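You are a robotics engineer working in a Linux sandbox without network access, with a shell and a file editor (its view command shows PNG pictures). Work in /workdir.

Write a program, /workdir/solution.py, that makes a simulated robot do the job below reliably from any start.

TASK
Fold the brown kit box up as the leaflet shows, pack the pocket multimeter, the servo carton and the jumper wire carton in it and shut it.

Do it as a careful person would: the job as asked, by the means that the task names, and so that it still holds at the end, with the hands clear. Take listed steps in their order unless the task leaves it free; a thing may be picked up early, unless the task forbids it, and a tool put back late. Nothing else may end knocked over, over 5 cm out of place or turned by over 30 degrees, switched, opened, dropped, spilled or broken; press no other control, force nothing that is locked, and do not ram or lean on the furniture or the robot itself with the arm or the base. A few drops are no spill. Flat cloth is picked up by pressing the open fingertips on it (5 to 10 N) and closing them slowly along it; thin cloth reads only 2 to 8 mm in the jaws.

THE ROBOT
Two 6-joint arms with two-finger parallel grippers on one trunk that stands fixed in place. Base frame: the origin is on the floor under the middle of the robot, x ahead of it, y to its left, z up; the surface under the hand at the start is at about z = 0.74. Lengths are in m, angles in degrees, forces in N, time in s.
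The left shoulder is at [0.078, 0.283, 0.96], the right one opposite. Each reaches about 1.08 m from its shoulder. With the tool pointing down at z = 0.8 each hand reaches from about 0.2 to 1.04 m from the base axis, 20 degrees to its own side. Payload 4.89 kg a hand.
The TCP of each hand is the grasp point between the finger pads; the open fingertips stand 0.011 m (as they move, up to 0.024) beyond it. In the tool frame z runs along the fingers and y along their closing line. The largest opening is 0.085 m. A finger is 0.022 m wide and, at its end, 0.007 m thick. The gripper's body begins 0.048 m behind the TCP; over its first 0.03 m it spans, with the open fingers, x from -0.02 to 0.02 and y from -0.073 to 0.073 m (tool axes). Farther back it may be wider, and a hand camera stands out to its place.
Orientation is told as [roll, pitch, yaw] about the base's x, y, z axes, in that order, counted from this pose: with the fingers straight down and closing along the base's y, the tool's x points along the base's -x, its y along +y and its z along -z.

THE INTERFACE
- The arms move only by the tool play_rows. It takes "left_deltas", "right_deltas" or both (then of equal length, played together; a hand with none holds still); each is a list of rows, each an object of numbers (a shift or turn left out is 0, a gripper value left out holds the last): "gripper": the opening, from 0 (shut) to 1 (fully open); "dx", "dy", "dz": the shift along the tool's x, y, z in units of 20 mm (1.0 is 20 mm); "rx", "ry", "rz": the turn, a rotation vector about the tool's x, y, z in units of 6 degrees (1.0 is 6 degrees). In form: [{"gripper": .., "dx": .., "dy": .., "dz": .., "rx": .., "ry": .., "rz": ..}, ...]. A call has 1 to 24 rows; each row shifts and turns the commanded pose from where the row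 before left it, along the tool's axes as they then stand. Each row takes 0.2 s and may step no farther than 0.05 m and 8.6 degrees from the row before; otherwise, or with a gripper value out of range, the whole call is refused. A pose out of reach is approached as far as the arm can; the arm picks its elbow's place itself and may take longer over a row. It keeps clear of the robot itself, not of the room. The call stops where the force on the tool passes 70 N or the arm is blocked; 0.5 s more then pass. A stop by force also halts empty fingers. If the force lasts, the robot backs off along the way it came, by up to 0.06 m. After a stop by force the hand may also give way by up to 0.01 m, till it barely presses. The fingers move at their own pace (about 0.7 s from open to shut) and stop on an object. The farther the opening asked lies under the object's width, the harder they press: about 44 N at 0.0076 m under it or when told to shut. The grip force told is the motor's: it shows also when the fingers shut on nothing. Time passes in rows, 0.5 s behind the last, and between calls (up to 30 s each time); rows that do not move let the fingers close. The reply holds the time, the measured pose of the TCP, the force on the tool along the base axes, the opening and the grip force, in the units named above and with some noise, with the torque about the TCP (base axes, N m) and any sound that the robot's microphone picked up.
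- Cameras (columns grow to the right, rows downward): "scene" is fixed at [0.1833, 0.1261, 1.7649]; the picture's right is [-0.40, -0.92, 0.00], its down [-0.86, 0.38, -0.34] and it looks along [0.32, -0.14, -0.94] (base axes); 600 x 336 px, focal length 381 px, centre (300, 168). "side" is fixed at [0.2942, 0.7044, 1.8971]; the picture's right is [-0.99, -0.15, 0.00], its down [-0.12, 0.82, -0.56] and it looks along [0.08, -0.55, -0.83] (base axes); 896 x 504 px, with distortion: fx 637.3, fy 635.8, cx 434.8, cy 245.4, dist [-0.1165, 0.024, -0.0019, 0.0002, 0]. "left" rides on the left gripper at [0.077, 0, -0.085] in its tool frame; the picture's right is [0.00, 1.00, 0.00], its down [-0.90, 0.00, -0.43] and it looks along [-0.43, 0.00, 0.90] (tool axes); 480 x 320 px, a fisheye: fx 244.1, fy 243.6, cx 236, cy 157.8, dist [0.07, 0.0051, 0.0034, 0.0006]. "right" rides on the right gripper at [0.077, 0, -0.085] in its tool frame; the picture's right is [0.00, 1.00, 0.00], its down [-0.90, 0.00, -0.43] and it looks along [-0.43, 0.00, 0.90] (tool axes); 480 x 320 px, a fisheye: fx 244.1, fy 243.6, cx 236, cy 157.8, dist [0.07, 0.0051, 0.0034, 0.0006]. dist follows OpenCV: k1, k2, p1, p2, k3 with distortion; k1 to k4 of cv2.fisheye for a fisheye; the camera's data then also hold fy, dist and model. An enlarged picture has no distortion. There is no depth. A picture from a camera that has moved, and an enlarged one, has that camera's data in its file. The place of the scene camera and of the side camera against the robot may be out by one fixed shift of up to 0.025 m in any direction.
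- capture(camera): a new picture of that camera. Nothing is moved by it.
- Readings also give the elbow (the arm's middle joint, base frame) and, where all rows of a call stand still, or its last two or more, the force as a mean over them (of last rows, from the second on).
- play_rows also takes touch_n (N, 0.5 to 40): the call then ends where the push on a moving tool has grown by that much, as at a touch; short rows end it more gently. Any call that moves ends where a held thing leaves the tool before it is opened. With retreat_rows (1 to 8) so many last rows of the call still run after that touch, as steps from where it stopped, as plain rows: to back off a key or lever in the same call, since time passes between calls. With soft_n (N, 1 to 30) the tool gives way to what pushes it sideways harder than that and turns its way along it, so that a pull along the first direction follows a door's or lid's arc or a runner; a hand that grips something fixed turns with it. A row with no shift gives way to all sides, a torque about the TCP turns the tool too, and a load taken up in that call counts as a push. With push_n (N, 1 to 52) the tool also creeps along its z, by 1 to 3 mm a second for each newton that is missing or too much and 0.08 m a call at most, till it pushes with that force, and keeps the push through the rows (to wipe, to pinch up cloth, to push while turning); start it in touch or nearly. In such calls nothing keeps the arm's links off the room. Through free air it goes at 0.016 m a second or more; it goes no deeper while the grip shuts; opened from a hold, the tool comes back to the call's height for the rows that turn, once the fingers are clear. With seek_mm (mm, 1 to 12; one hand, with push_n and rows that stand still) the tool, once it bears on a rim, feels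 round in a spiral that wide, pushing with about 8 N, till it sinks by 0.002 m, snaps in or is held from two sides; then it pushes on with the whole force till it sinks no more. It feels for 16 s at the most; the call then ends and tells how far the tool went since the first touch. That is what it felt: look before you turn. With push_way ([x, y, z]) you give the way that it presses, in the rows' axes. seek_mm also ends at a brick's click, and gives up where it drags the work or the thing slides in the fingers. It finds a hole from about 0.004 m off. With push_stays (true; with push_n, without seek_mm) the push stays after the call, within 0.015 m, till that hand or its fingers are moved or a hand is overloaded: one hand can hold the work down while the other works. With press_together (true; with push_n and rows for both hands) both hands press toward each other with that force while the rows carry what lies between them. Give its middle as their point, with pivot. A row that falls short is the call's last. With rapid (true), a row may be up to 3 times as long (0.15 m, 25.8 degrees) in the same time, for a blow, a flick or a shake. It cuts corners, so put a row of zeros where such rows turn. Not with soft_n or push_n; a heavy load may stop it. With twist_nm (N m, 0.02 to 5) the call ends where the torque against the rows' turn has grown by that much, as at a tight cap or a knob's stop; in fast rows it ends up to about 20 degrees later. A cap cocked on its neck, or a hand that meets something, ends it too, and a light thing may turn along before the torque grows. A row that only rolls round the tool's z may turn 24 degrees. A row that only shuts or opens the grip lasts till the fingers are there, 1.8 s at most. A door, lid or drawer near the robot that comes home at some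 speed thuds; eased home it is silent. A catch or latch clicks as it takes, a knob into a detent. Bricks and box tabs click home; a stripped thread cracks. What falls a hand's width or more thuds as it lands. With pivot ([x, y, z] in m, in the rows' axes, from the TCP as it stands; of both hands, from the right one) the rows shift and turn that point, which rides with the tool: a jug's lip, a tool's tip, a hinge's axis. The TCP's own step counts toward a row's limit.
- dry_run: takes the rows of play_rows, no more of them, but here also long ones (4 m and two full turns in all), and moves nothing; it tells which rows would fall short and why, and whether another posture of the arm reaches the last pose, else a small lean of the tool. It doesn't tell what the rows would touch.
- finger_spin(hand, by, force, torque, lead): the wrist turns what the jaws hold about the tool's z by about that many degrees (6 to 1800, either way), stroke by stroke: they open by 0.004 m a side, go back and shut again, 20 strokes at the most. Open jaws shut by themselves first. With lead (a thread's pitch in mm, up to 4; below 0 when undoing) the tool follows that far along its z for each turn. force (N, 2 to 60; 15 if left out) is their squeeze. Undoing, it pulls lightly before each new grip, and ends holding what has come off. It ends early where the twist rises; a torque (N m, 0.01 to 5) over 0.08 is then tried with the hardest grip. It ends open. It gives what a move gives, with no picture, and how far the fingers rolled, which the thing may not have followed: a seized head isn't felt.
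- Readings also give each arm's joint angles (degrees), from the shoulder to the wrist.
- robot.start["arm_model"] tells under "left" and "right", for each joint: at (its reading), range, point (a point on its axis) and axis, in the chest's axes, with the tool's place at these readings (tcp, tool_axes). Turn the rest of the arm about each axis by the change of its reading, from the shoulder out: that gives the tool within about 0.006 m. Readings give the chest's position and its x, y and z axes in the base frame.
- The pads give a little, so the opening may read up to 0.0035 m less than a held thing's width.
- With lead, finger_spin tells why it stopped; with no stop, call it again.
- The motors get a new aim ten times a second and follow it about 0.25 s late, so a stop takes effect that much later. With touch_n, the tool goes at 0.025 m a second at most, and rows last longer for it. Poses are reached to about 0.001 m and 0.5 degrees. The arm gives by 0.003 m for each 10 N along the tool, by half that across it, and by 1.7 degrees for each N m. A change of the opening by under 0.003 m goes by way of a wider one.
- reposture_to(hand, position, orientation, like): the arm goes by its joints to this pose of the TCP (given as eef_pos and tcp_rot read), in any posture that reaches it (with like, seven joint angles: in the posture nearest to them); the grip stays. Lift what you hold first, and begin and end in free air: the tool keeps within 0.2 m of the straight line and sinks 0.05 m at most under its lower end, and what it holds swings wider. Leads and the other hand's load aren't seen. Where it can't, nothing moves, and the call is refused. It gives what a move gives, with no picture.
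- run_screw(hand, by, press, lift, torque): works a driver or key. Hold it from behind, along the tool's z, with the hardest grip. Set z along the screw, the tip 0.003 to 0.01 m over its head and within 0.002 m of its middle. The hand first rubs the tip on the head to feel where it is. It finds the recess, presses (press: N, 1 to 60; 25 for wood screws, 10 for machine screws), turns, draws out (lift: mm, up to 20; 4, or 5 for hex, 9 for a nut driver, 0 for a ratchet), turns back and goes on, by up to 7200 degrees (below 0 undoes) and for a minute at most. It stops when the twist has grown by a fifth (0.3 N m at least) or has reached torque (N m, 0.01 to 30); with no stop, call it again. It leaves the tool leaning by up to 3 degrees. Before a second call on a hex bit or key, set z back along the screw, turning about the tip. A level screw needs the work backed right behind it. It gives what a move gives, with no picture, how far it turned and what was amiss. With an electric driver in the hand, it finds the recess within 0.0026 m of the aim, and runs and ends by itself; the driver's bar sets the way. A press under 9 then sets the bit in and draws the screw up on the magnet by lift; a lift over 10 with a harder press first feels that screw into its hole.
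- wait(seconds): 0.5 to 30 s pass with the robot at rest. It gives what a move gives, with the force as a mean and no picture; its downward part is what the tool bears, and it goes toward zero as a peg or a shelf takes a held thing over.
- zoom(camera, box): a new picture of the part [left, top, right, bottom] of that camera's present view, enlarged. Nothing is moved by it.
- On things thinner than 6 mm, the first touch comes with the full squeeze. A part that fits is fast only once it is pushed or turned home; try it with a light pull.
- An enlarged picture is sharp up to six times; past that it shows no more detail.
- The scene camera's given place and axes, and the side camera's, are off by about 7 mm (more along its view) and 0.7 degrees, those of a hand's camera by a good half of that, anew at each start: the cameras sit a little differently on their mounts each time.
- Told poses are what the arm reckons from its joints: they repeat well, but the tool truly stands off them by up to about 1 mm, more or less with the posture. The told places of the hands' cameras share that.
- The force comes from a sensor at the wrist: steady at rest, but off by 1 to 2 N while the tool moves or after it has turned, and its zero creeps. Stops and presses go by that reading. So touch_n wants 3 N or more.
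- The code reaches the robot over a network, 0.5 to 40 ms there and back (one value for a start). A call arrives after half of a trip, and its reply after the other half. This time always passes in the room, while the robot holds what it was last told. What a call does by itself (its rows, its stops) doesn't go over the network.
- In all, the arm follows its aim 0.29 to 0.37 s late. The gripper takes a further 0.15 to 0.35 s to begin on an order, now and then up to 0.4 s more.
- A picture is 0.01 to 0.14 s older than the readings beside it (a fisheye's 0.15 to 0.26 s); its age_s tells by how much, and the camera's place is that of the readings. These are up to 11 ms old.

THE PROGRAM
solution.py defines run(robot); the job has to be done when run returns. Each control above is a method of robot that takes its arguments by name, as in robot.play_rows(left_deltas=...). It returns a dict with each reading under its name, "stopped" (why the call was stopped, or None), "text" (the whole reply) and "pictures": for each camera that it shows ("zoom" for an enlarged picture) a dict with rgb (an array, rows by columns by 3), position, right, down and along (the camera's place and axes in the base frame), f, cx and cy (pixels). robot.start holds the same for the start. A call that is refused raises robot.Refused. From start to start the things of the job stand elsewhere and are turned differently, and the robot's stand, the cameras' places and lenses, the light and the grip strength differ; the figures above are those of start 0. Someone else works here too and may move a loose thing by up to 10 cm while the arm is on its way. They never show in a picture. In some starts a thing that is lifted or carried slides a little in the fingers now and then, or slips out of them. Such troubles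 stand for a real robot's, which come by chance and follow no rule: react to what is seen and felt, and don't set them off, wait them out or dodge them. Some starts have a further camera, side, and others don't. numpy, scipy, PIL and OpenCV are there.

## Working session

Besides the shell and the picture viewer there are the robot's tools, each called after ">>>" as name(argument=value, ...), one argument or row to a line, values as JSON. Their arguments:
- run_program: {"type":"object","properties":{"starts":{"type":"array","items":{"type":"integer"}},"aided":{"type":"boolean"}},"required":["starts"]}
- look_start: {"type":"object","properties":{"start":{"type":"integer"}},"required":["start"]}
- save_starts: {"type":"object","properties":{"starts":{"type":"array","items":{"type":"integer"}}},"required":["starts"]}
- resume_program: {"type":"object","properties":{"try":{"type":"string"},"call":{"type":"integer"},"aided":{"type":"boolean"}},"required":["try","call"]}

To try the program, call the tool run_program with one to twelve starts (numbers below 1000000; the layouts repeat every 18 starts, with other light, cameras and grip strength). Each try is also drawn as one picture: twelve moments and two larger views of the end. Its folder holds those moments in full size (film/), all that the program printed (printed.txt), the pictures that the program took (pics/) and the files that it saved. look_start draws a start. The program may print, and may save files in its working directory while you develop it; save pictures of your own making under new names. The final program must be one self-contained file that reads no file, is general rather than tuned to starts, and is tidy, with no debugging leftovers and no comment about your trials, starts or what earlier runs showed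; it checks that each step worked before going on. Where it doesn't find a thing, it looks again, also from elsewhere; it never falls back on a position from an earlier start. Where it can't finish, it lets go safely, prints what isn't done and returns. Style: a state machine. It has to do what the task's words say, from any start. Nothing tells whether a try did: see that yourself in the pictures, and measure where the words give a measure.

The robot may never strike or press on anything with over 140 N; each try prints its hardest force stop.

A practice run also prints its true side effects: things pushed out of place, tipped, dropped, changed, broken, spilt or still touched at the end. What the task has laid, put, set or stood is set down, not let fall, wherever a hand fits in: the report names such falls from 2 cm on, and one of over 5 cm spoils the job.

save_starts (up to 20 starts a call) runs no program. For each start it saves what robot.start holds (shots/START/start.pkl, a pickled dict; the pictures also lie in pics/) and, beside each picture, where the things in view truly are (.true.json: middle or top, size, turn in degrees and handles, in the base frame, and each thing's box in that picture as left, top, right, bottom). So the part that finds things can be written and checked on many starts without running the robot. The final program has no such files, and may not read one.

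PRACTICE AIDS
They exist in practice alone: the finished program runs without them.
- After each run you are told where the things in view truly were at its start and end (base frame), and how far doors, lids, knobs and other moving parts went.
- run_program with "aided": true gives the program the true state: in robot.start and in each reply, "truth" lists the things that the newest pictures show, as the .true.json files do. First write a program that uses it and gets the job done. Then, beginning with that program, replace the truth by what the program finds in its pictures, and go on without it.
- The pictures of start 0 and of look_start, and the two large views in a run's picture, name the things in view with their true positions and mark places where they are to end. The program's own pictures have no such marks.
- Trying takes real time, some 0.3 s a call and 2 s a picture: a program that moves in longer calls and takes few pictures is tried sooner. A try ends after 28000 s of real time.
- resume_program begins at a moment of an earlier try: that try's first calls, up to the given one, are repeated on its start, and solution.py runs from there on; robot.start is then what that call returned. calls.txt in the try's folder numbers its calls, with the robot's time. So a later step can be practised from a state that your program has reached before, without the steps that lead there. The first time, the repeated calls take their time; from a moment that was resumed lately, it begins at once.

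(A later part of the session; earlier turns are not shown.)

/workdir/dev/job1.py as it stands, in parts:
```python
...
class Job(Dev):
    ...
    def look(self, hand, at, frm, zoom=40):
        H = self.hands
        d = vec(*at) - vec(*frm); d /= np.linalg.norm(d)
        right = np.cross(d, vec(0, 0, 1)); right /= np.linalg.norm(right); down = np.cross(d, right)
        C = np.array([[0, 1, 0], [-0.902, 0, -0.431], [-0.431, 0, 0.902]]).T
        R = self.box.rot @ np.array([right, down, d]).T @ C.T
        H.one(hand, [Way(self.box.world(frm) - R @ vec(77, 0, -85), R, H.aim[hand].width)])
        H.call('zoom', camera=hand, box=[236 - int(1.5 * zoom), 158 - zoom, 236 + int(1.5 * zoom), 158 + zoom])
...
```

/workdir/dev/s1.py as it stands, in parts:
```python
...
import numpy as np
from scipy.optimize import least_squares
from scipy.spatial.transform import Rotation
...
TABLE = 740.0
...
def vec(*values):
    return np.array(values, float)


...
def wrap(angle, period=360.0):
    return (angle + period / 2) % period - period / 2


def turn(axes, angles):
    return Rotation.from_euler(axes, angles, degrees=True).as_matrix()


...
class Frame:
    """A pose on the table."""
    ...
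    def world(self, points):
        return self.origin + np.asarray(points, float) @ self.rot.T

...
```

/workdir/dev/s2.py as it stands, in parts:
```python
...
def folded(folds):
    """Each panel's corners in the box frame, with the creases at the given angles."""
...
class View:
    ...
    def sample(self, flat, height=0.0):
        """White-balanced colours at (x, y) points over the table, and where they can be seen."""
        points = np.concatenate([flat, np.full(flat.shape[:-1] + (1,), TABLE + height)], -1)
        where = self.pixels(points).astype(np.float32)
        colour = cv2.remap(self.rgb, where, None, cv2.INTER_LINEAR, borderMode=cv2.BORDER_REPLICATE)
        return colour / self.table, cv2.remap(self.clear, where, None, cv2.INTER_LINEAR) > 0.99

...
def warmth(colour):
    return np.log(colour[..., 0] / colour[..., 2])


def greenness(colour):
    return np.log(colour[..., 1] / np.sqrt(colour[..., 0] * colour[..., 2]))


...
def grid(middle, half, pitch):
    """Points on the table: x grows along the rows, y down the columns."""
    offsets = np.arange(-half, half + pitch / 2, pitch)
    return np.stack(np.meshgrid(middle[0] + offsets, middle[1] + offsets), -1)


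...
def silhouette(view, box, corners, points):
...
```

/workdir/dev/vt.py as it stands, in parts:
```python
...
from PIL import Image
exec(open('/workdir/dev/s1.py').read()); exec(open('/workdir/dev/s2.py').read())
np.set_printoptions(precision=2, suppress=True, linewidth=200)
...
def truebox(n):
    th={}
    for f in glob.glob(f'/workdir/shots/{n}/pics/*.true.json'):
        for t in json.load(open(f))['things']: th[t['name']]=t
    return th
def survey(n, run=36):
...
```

View /tmp/m.png

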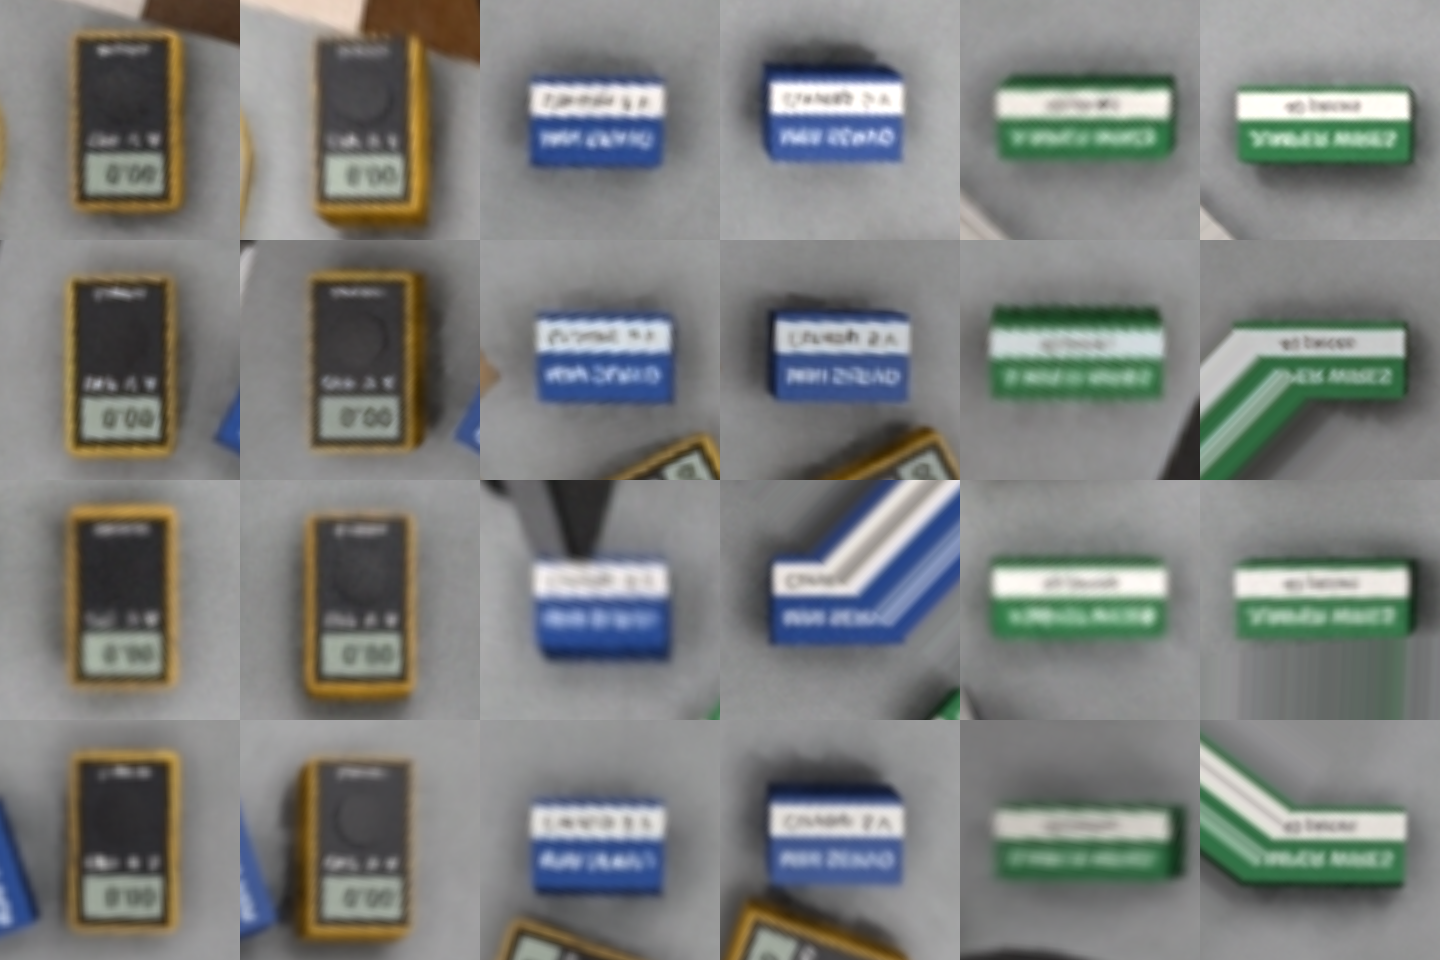

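```bash
cd /workdir/dev; cat > s3.py <<'E'
# ---------------------------------------------------------------------------- the things to pack

Item = namedtuple("Item", "name size face slot")
Find = namedtuple("Find", "pose match")

WHITE, BLACK, YELLOW = (1.45, 1.42, 1.4), (0.33, 0.33, 0.33), (1.1, 0.8, 0.4)
BLUE, GREEN = (0.31, 0.52, 1.0), (0.4, 0.8, 0.5)

# A face lists the patches printed on the top (half length in x, from y, to y, colour against the
# table's). The jaws close along the item's x; the slot is its u, v and yaw in the box.
ITEMS = (
    Item("pocket multimeter", vec(54, 90, 17),
         ((27, -45, 45, YELLOW), (23, -41, 41, BLACK), (19, 16, 37, (0.9, 0.95, 0.85))),
         (-43, -20, 0)),
    Item("jumper wire carton", vec(38, 86, 17), None, (42, -30, 90)),
    Item("servo carton", vec(66, 44, 21), None, (36, 31, 0)),
)
E
cat > s3.py <<'E'
# ---------------------------------------------------------------------------- the things on the table

Item = namedtuple("Item", "name size face")
Find = namedtuple("Find", "pose match")

# A face lists the patches printed on the top: half length in x, from y, to y, and the colour
# against the table's.
WHITE = (1.45, 1.42, 1.4)
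METER = Item("pocket multimeter", (54, 90, 17), (
    (27, -45, 45, (1.1, 0.8, 0.4)), (23, -41, 41, (0.33, 0.33, 0.33)), (19, 16, 37, (0.9, 0.95, 0.85))))
SERVO = Item("servo carton", (66, 44, 21), (
    (33, -22, 22, (0.31, 0.52, 1.0)), (32, -18, -2, WHITE), (28, 4, 13, (0.75, 0.9, 1.25))))
JUMPER = Item("jumper wire carton", (86, 38, 17), (
    (43, -19, 19, (0.4, 0.8, 0.5)), (42, -15.5, -1.5, WHITE), (37, 4, 11, (0.8, 1.1, 0.85))))
ITEMS = (METER, JUMPER, SERVO)


def features(colour):
    return np.stack([warmth(colour), 2 * greenness(colour), 0.7 * np.log(colour.mean(-1))],
                    -1).astype(np.float32)


def face_template(item, pitch):
    """Points on and just round an item's top, and how they look."""
    def axis(length):
        half = np.ceil((length / 2 + 3) / pitch)
        return np.arange(-half, half + 1) * pitch

    x, y = np.meshgrid(axis(item.size[0]), axis(item.size[1]))
    colour = np.full(x.shape + (3,), 0.9)
    for half, low, high, paint in item.face:
        inside = np.minimum(half - np.abs(x), np.minimum(y - low, high - y))
        colour += np.clip(0.5 + inside / (2 * pitch), 0, 1)[..., None] * (paint - colour)
    return np.stack([x, y], -1), features(colour)


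def find_item(view, item, middle, half, floor=0.0):
    """Looks for an item's top within a square; the match is 1 at best."""
    pitch, height = 3.0, floor + item.size[2]
    field = grid(middle, 1.42 * half + 50, pitch)
    colour, seen = view.sample(field, height)
    looks = cv2.GaussianBlur(features(colour) * seen[..., None], (0, 0), 0.6)
    looks += np.random.default_rng(0).normal(0, 0.04, looks.shape).astype(np.float32)
    template = face_template(item, pitch)[1]
    centre, best = (len(field) - 1) / 2, (-np.inf, None)
    for yaw in range(0, 360, 10):
        spin = cv2.getRotationMatrix2D((centre, centre), yaw, 1)
        scores = cv2.matchTemplate(cv2.warpAffine(looks, spin, looks.shape[:2], borderMode=cv2.BORDER_REFLECT),
                                   template, cv2.TM_CCOEFF_NORMED)
        rows, columns = np.indices(scores.shape)
        offsets = pitch * (np.stack([columns + template.shape[1] // 2, rows + template.shape[0] // 2], -1)
                           - centre) @ turn("z", yaw)[:2, :2].T
        scores[np.abs(offsets).max(-1) > half] = -1
        at = np.unravel_index(np.argmax(scores), scores.shape)
        if scores[at] > best[0]:
            best = scores[at], (*(field[0, 0] + centre * pitch + offsets[at]), yaw)

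    points, template = face_template(item, 1.5)
    mean = template.mean((0, 1))
    template = (template - mean) / np.linalg.norm(template - mean)

    def observe(pose):
        colour, seen = view.sample(pose[:2] + points @ turn("z", pose[2])[:2, :2].T, height)
        looks = features(colour)
        offset = looks.mean((0, 1))
        likeness = ((looks - offset) * template).sum() / (np.linalg.norm(looks - offset) + 1e-6)
        return likeness, np.linalg.norm((offset - mean)[:2]), seen.mean()

    start = vec(*best[1])
    pose = minimize(lambda trial: -observe(trial)[0], start, method="Nelder-Mead", options=dict(
        initial_simplex=start + np.vstack([np.zeros(3), np.diag([2.0, 2.0, 4.0])]), xatol=0.1, fatol=1e-3)).x
    likeness, off_colour, seen = observe(pose)
    return Find(Frame(*pose), likeness - 0.5 * off_colour - 0.5 * (1 - seen))


def free_depth(views, box):
    """The x of the foot of what stands behind the blank: the first long, straight step in light."""
    pitch = 2.0
    points = grid((box.x + 100, box.y - 70), 300, pitch)
    total, count = 0.0, 1e-3
    for view in views:
        colour, seen = view.sample(points)
        card = cv2.dilate(silhouette(view, box, folded({}), points), np.ones((7, 7), np.uint8))
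        usable = cv2.erode(np.uint8(seen), np.ones((5, 5), np.uint8)) * (1 - card)
        light = cv2.GaussianBlur(np.log(colour.mean(-1)), (0, 0), 1)
        total = total + usable * np.clip(np.gradient(light, axis=1), -0.08, 0.08)
        count = count + usable
    rise = np.clip(total / np.maximum(count, 1.5), 0, None) * (points[..., 0] > box.x + 140)
    rows, columns = np.indices(rise.shape)
    slopes = np.linspace(-0.2, 0.2, 41)
    lines = [np.round(columns - slope * (rows - len(rise) / 2)).astype(int) + 40 for slope in slopes]
    scores = np.array([np.bincount(line.ravel(), np.where(rise > 0.025, rise, 0).ravel(), len(rise) + 80)
                       for line in lines])
    if scores.max() < 1.5:
        return None
    first = np.argmax(scores.max(0) > 0.6 * scores.max())
    slope, column = np.unravel_index(np.argmax(scores[:, :first + 4]), (len(slopes), first + 4))
    foot = points[(lines[slope] == column) & (rise > 0.025)]
    return float(np.percentile(foot[:, 0], 15))

E
sed -i 's/from scipy.optimize import least_squares/from scipy.optimize import least_squares, minimize/' s1.py
sed -i "s#exec(open('/workdir/dev/s2.py').read())#exec(open('/workdir/dev/s2.py').read()); exec(open('/workdir/dev/s3.py').read())#" vt.py
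cat > /tmp/o.py <<'E'
exec(open('/workdir/dev/vt.py').read().split("if __name__")[0])
for n in (0,1,2,3,4,5,9,10,13,14,15,17):
    views,b0,s,m=survey(n); T=truebox(n); b=s.box; t0=time.time()
    lf=T.get('box leaflet'); d=free_depth(views,b); out='%d leaf %.0f'%(n,d-(1000*lf['centre'][0]-96.5) if lf else d)+(' (yaw %.0f)'%(lf['yaw']+90) if lf else '')
    for it in ITEMS:
        t=T[it.name]; out+=' |'
        for v in (views[0],views[4]):
            f=find_item(v,it,(b.x+30,b.y+250),300); p=f.pose
            out+=' %.1f,%.1f,%.0f m%.2f'%(p.x-1000*t['centre'][0],p.y-1000*t['centre'][1],wrap(p.yaw-t['yaw']),f.match)
    print(out,'%.1fs'%(time.time()-t0))
E
python3 /tmp/o.py
```

```text
0 leaf -2 (yaw 3) | -0.3,-2.6,-0 m0.68 333.3,159.9,-23 m-0.23 | -1.8,-2.2,-0 m0.76 -0.3,-3.2,0 m0.87 | -1.0,-1.8,0 m0.87 -19.3,1.2,-180 m0.61 6.9s
1 leaf -12 (yaw -6) | -1.2,0.7,0 m0.79 225.4,70.7,-130 m0.16 | -5.9,0.2,-0 m0.80 -19.3,-27.6,-81 m-0.22 | -1.4,1.1,0 m0.78 -0.9,-3.2,0 m0.77 5.7s
2 leaf 3 (yaw 0) | 2.4,0.9,-1 m0.73 220.6,173.2,-77 m0.27 | 0.3,-0.1,-0 m0.75 1.8,-0.6,-0 m0.85 | 0.4,0.4,-0 m0.88 1.6,1.2,-0 m0.65 5.0s
3 leaf -3 (yaw 1) | -0.5,1.5,-0 m0.71 -26.1,4.1,179 m0.46 | -0.9,-0.9,-0 m0.58 27.0,5.5,-27 m0.04 | -0.3,0.7,-0 m0.91 -1.1,3.3,0 m0.76 4.9s
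4 leaf -1 (yaw 2) | 0.9,2.0,-0 m0.76 -164.0,247.7,-77 m0.32 | -32.1,15.4,0 m0.44 -0.4,-1.1,0 m0.65 | 1.0,2.9,0 m0.90 1.8,-0.7,1 m0.77 5.1s
5 leaf -7 (yaw 5) | 0.3,-1.1,-0 m0.75 2.9,-2.7,0 m0.58 | -1.5,-1.0,-0 m0.80 -0.1,-2.5,-0 m0.79 | 0.4,-1.3,-0 m0.84 -2.1,-0.3,-1 m0.61 5.2s
9 leaf 3 (yaw 0) | 1.1,-1.2,-0 m0.81 233.4,92.4,145 m0.30 | 2.0,-1.6,0 m0.79 1.8,-1.6,-0 m0.69 | -2.0,-0.6,-0 m0.86 4.4,-2.0,-1 m0.72 4.9s
10 leaf 3 (yaw 0) | -0.6,0.3,-0 m0.76 0.7,-1.9,-0 m0.64 | -0.4,0.7,-0 m0.84 1.4,-3.0,-0 m0.79 | -1.5,1.7,-1 m0.63 -0.5,-3.4,-0 m0.45 4.9s
13 leaf -6 (yaw -3) | 0.4,0.8,0 m0.75 -17.4,16.5,179 m0.33 | 17.1,-6.9,180 m0.72 -28.4,15.8,-1 m0.23 | -3.7,0.9,0 m0.84 2.6,-0.1,1 m0.58 4.9s
14 leaf -11 (yaw -5) | 0.5,-0.6,-0 m0.79 2.7,-2.4,-0 m0.56 | -1.2,-1.4,0 m0.90 -4.6,15.6,-180 m0.71 | -1.5,0.8,-0 m0.88 0.7,-0.4,-1 m0.89 5.4s
15 leaf 706 | -1.3,-1.3,1 m0.79 235.0,85.4,-4 m0.07 | -6.3,0.2,0 m0.78 -0.6,-2.1,0 m0.54 | -2.4,-0.8,0 m0.79 29.6,251.1,101 m0.25 5.6s
17 leaf 0 (yaw 1) | -1.0,-0.3,0 m0.73 211.9,121.1,-141 m0.26 | -4.6,-0.6,1 m0.77 -0.3,-0.7,-0 m0.56 | -1.3,-0.8,0 m0.78 -1.6,0.5,0 m0.79 5.1s
```

```bash
cd /workdir/dev; python3 - <<'E'
s=open('s3.py').read()
a=s.index('def face_template'); b=s.index('def free_depth')
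s=s[:a]+'''def face_template(item, pitch, skew=(0, 0)):
    """Points on and just round an item's top, and how they look with its foot seen shifted by skew."""
    def axis(length):
        half = np.ceil((length / 2 + 4) / pitch)
        return np.arange(-half, half + 1) * pitch

    x, y = np.meshgrid(axis(item.size[0]), axis(item.size[1]))
    colour = np.full(x.shape + (3,), 0.9)
    layers = [(share, item.face[0]) for share in (1.0, 0.5)] + [(0.0, patch) for patch in item.face]
    for share, (half, low, high, paint) in layers:
        across, along = x - share * skew[0], y - share * skew[1]
        inside = np.minimum(half - np.abs(across), np.minimum(along - low, high - along))
        paint = vec(*paint) * (0.7 if share else 1)
        colour += np.clip(0.5 + inside / (2 * pitch), 0, 1)[..., None] * (paint - colour)
    return np.stack([x, y], -1), features(colour)


def fit_item(view, item, guess, height):
    """Refines an item's x, y and yaw; the match is 1 at best."""
    skew = (view.centre[:2] - guess[:2]) * item.size[2] / (view.centre[2] - TABLE)
    points, template = face_template(item, 1.5, skew @ turn("z", guess[2])[:2, :2])
    mean = template.mean((0, 1))
    template = (template - mean) / np.linalg.norm(template - mean)

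    def compare(pose):
        colour, seen = view.sample(pose[:2] + points @ turn("z", pose[2])[:2, :2].T, height)
        looks = features(colour)
        offset = looks.mean((0, 1))
        likeness = ((looks - offset) * template).sum() / (np.linalg.norm(looks - offset) + 1e-6)
        return likeness, np.linalg.norm((offset - mean)[:2]), seen.mean()

    simplex = guess + np.vstack([np.zeros(3), np.diag([2.0, 2.0, 4.0])])
    pose = minimize(lambda trial: -compare(trial)[0], guess, method="Nelder-Mead",
                    options=dict(initial_simplex=simplex, xatol=0.1, fatol=1e-3)).x
    likeness, off_colour, seen = compare(pose)
    return Find(Frame(*pose), likeness - 0.5 * off_colour - 0.5 * (1 - seen))


def find_item(view, item, middle, half, floor=0.0):
    """Looks for an item's top within a square round a point."""
    pitch, height = 3.0, floor + item.size[2]
    field = grid(middle, 1.42 * half + 50, pitch)
    colour, seen = view.sample(field, height)
    looks = cv2.GaussianBlur(features(colour) * seen[..., None], (0, 0), 0.6)
    looks += np.random.default_rng(0).normal(0, 0.04, looks.shape).astype(np.float32)
    template, centre, peaks = face_template(item, pitch)[1], (len(field) - 1) / 2, []
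    for yaw in range(0, 360, 10):
        turned = cv2.warpAffine(looks, cv2.getRotationMatrix2D((centre, centre), yaw, 1),
                                looks.shape[:2], borderMode=cv2.BORDER_REFLECT)
        scores = cv2.matchTemplate(turned, template, cv2.TM_CCOEFF_NORMED)
        cells = np.moveaxis(np.indices(scores.shape), 0, -1) + np.array(template.shape[:2]) // 2
        offsets = pitch * (cells[..., ::-1] - centre) @ turn("z", yaw)[:2, :2].T
        scores[np.abs(offsets).max(-1) > half] = -1
        at = np.unravel_index(np.argmax(scores), scores.shape)
        peaks.append((scores[at], *(field[0, 0] + centre * pitch + offsets[at]), yaw))
    guesses = []
    for _, *pose in sorted(peaks, reverse=True):
        if len(guesses) < 3 and all(abs(wrap(pose[2] - other[2])) > 45 for other in guesses):
            guesses.append(vec(*pose))
    return max((fit_item(view, item, guess, height) for guess in guesses), key=lambda find: find.match)


'''+s[b:]
open('s3.py','w').write(s)
E
python3 /tmp/o.py; for s in 8 9 11; do grep -v NOTE ../runs/035_start$s/printed.txt | head -7 | cut -c1-150; done
```

```text
0 leaf -2 (yaw 3) | -0.7,-1.3,-0 m0.82 298.7,49.1,-76 m0.06 | 0.2,-1.3,0 m0.85 0.7,-1.6,0 m0.86 | -0.2,-1.3,0 m0.83 0.3,-1.7,0 m0.79 7.0s
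1 leaf -12 (yaw -6) | -1.2,1.1,0 m0.84 -2.4,0.4,0 m0.73 | -2.1,1.7,0 m0.86 -3.8,-1.7,-4 m0.50 | -0.1,1.0,0 m0.85 -1.2,-0.1,1 m0.82 6.0s
2 leaf 3 (yaw 0) | 1.9,1.1,-1 m0.78 2.0,1.5,-0 m0.57 | 2.3,-0.8,-0 m0.88 1.7,0.6,-0 m0.90 | 1.7,1.1,-0 m0.82 0.9,1.3,-1 m0.82 5.3s
3 leaf -3 (yaw 1) | -0.6,0.7,-0 m0.81 -1.2,1.1,0 m0.78 | 0.1,-0.1,-0 m0.90 5.1,-8.6,-20 m0.18 | 0.3,0.2,-0 m0.85 -0.2,0.4,-0 m0.81 5.6s
4 leaf -1 (yaw 2) | 0.9,1.3,0 m0.79 -0.1,1.9,0 m0.74 | 29.2,-8.8,-177 m0.22 0.6,0.6,0 m0.59 | 1.9,1.4,0 m0.83 0.5,1.8,0 m0.76 5.5s
5 leaf -7 (yaw 5) | -0.2,-1.7,-0 m0.82 -0.2,-1.0,-0 m0.81 | 0.7,-0.9,-1 m0.84 0.8,-0.9,-1 m0.82 | -0.4,-0.8,-0 m0.79 0.9,-1.1,-0 m0.75 6.1s
9 leaf 3 (yaw 0) | 1.4,-1.1,-0 m0.83 278.0,67.4,-49 m0.21 | -0.1,-0.8,-0 m0.90 2.0,-0.9,0 m0.89 | 0.7,-1.0,-0 m0.85 1.9,-0.8,-0 m0.81 5.5s
10 leaf 3 (yaw 0) | -0.3,-0.4,-0 m0.80 -0.4,0.2,0 m0.83 | 0.3,-0.2,-0 m0.80 0.5,-0.0,-0 m0.79 | -0.6,-0.9,1 m0.75 -18.8,5.8,179 m0.38 5.6s
13 leaf -6 (yaw -3) | 0.8,1.1,0 m0.81 -12.0,12.2,179 m0.30 | 25.6,-7.1,177 m0.50 -28.6,16.9,-0 m0.14 | -0.0,0.7,0 m0.89 0.2,0.6,-1 m0.79 5.8s
14 leaf -11 (yaw -5) | 0.1,-0.6,-1 m0.82 -0.3,-0.2,-1 m0.79 | 0.7,-1.0,0 m0.85 1.1,-0.5,0 m0.86 | 0.6,-0.6,-1 m0.83 0.8,-0.0,-0 m0.85 5.3s
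15 leaf 706 | -0.9,-1.8,0 m0.81 -1.1,-1.4,1 m0.76 | -1.7,-1.0,1 m0.78 -0.9,-0.8,2 m0.65 | -1.3,-1.6,0 m0.82 -1.0,-1.9,0 m0.75 5.9s
17 leaf 0 (yaw 1) | -0.9,-0.3,-0 m0.75 -95.4,-179.5,41 m0.22 | -1.0,-0.0,1 m0.89 1.2,-0.4,1 m0.90 | -0.2,-1.0,0 m0.87 -0.0,-1.7,0 m0.84 5.4s
(477.5, -130)
== place call=0 t=0.0
[4]  l -0,156,5 e=-0,2,5 F=-2,6,14 box=-4,9,2,y0,t0
[4]  r -1,-178,5 e=-0,1,5 F=-6,2,19 
== sides call=6 t=10.9
[8] hold r -0,-0,9 e=1,0,13 F=-6,-1,38 box=0,0,1,y0,t0
[12] pried l -148,21,30 e=-5,1,0 F=-14,4,4 Rside=38 box=2,0,1,y-1,t0
(493.5, -130)
== place call=0 t=0.0
[4]  l 3,154,5 e=3,0,5 F=7,4,14 box=18,1,1,y-9,t0
[4]  r -1,-180,5 e=-1,-0,5 F=-14,-2,11 
== sides call=6 t=11.9
[8] hold r -1,-1,9 e=1,0,13 F=-10,-4,32 box=0,0,1,y0,t0
[12] pried l -147,21,32 e=-5,1,2 F=-15,4,7 Rside=41 box=2,0,1,y0,t0
(468.5, np.float64(-132.6610640301039))
== place call=0 t=0.0
[4]  l 3,155,5 e=2,0,5 F=7,2,11 box=2,1,1,y-1,t0
[4]  r -0,-179,5 e=0,0,5 F=-6,4,16 
== sides call=6 t=11.9
[8] hold r -1,-1,9 e=1,-1,12 F=-6,0,39 box=0,0,1,y0,t0
[12] pried l -148,20,31 e=-6,0,1 F=-14,3,4 Rside=38 box=2,0,1,y0,t0
```

```bash
cd /workdir/dev; cat > /tmp/o.py <<'E'
exec(open('/workdir/dev/vt.py').read().split("if __name__")[0])
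for n in range(18):
    T=truebox(n); lf=T.get('box leaflet'); foot=(1000*lf['centre'][0]-96.5-abs(lf['yaw']+90)*2 if lf else 706); x=foot-200
    lo=[];lo2=[]
    for it in ITEMS:
        t=T[it.name]; F=Frame(1000*t['centre'][0],1000*t['centre'][1],t['yaw']+(90 if it is JUMPER else 0)); w,l=(it.size[1],it.size[0]) if it is JUMPER else it.size[:2]
        rect=lambda a,b:F.world([(p,q,0) for p in np.linspace(-a,a,9) for q in np.linspace(-b,b,9)])
        A=rect(w/2,l/2); B=np.vstack([A,rect(w/2+7+33,16)])
        f=lambda P:P[abs(P[:,0]-x)<112,1].min(initial=999)
        lo.append(A[:,1].min()); lo2.append(f(B))
    print(n,'x %.0f ymin %.0f | old y %.0f | with fingers %.0f'%(x,min(lo),min(lo)-98,min(lo2)-83-6))
E
python3 /tmp/o.py
```

```text
0 x 426 ymin 98 | old y 0 | with fingers 9
1 x 410 ymin 100 | old y 2 | with fingers -29
2 x 398 ymin 100 | old y 2 | with fingers 11
3 x 378 ymin 4 | old y -94 | with fingers -98
4 x 436 ymin -25 | old y -123 | with fingers -108
5 x 370 ymin 17 | old y -81 | with fingers -72
6 x 444 ymin 53 | old y -45 | with fingers -74
7 x 454 ymin 31 | old y -67 | with fingers -95
8 x 476 ymin 108 | old y 10 | with fingers 21
9 x 498 ymin 100 | old y 2 | with fingers 2
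10 x 398 ymin -44 | old y -142 | with fingers -164
11 x 466 ymin 83 | old y -15 | with fingers -41
12 x 416 ymin 20 | old y -78 | with fingers -94
13 x 478 ymin 97 | old y -1 | with fingers 10
14 x 352 ymin 43 | old y -55 | with fingers -33
15 x 506 ymin -3 | old y -101 | with fingers -118
16 x 420 ymin 29 | old y -69 | with fingers -60
17 x 446 ymin 99 | old y 1 | with fingers 4
```

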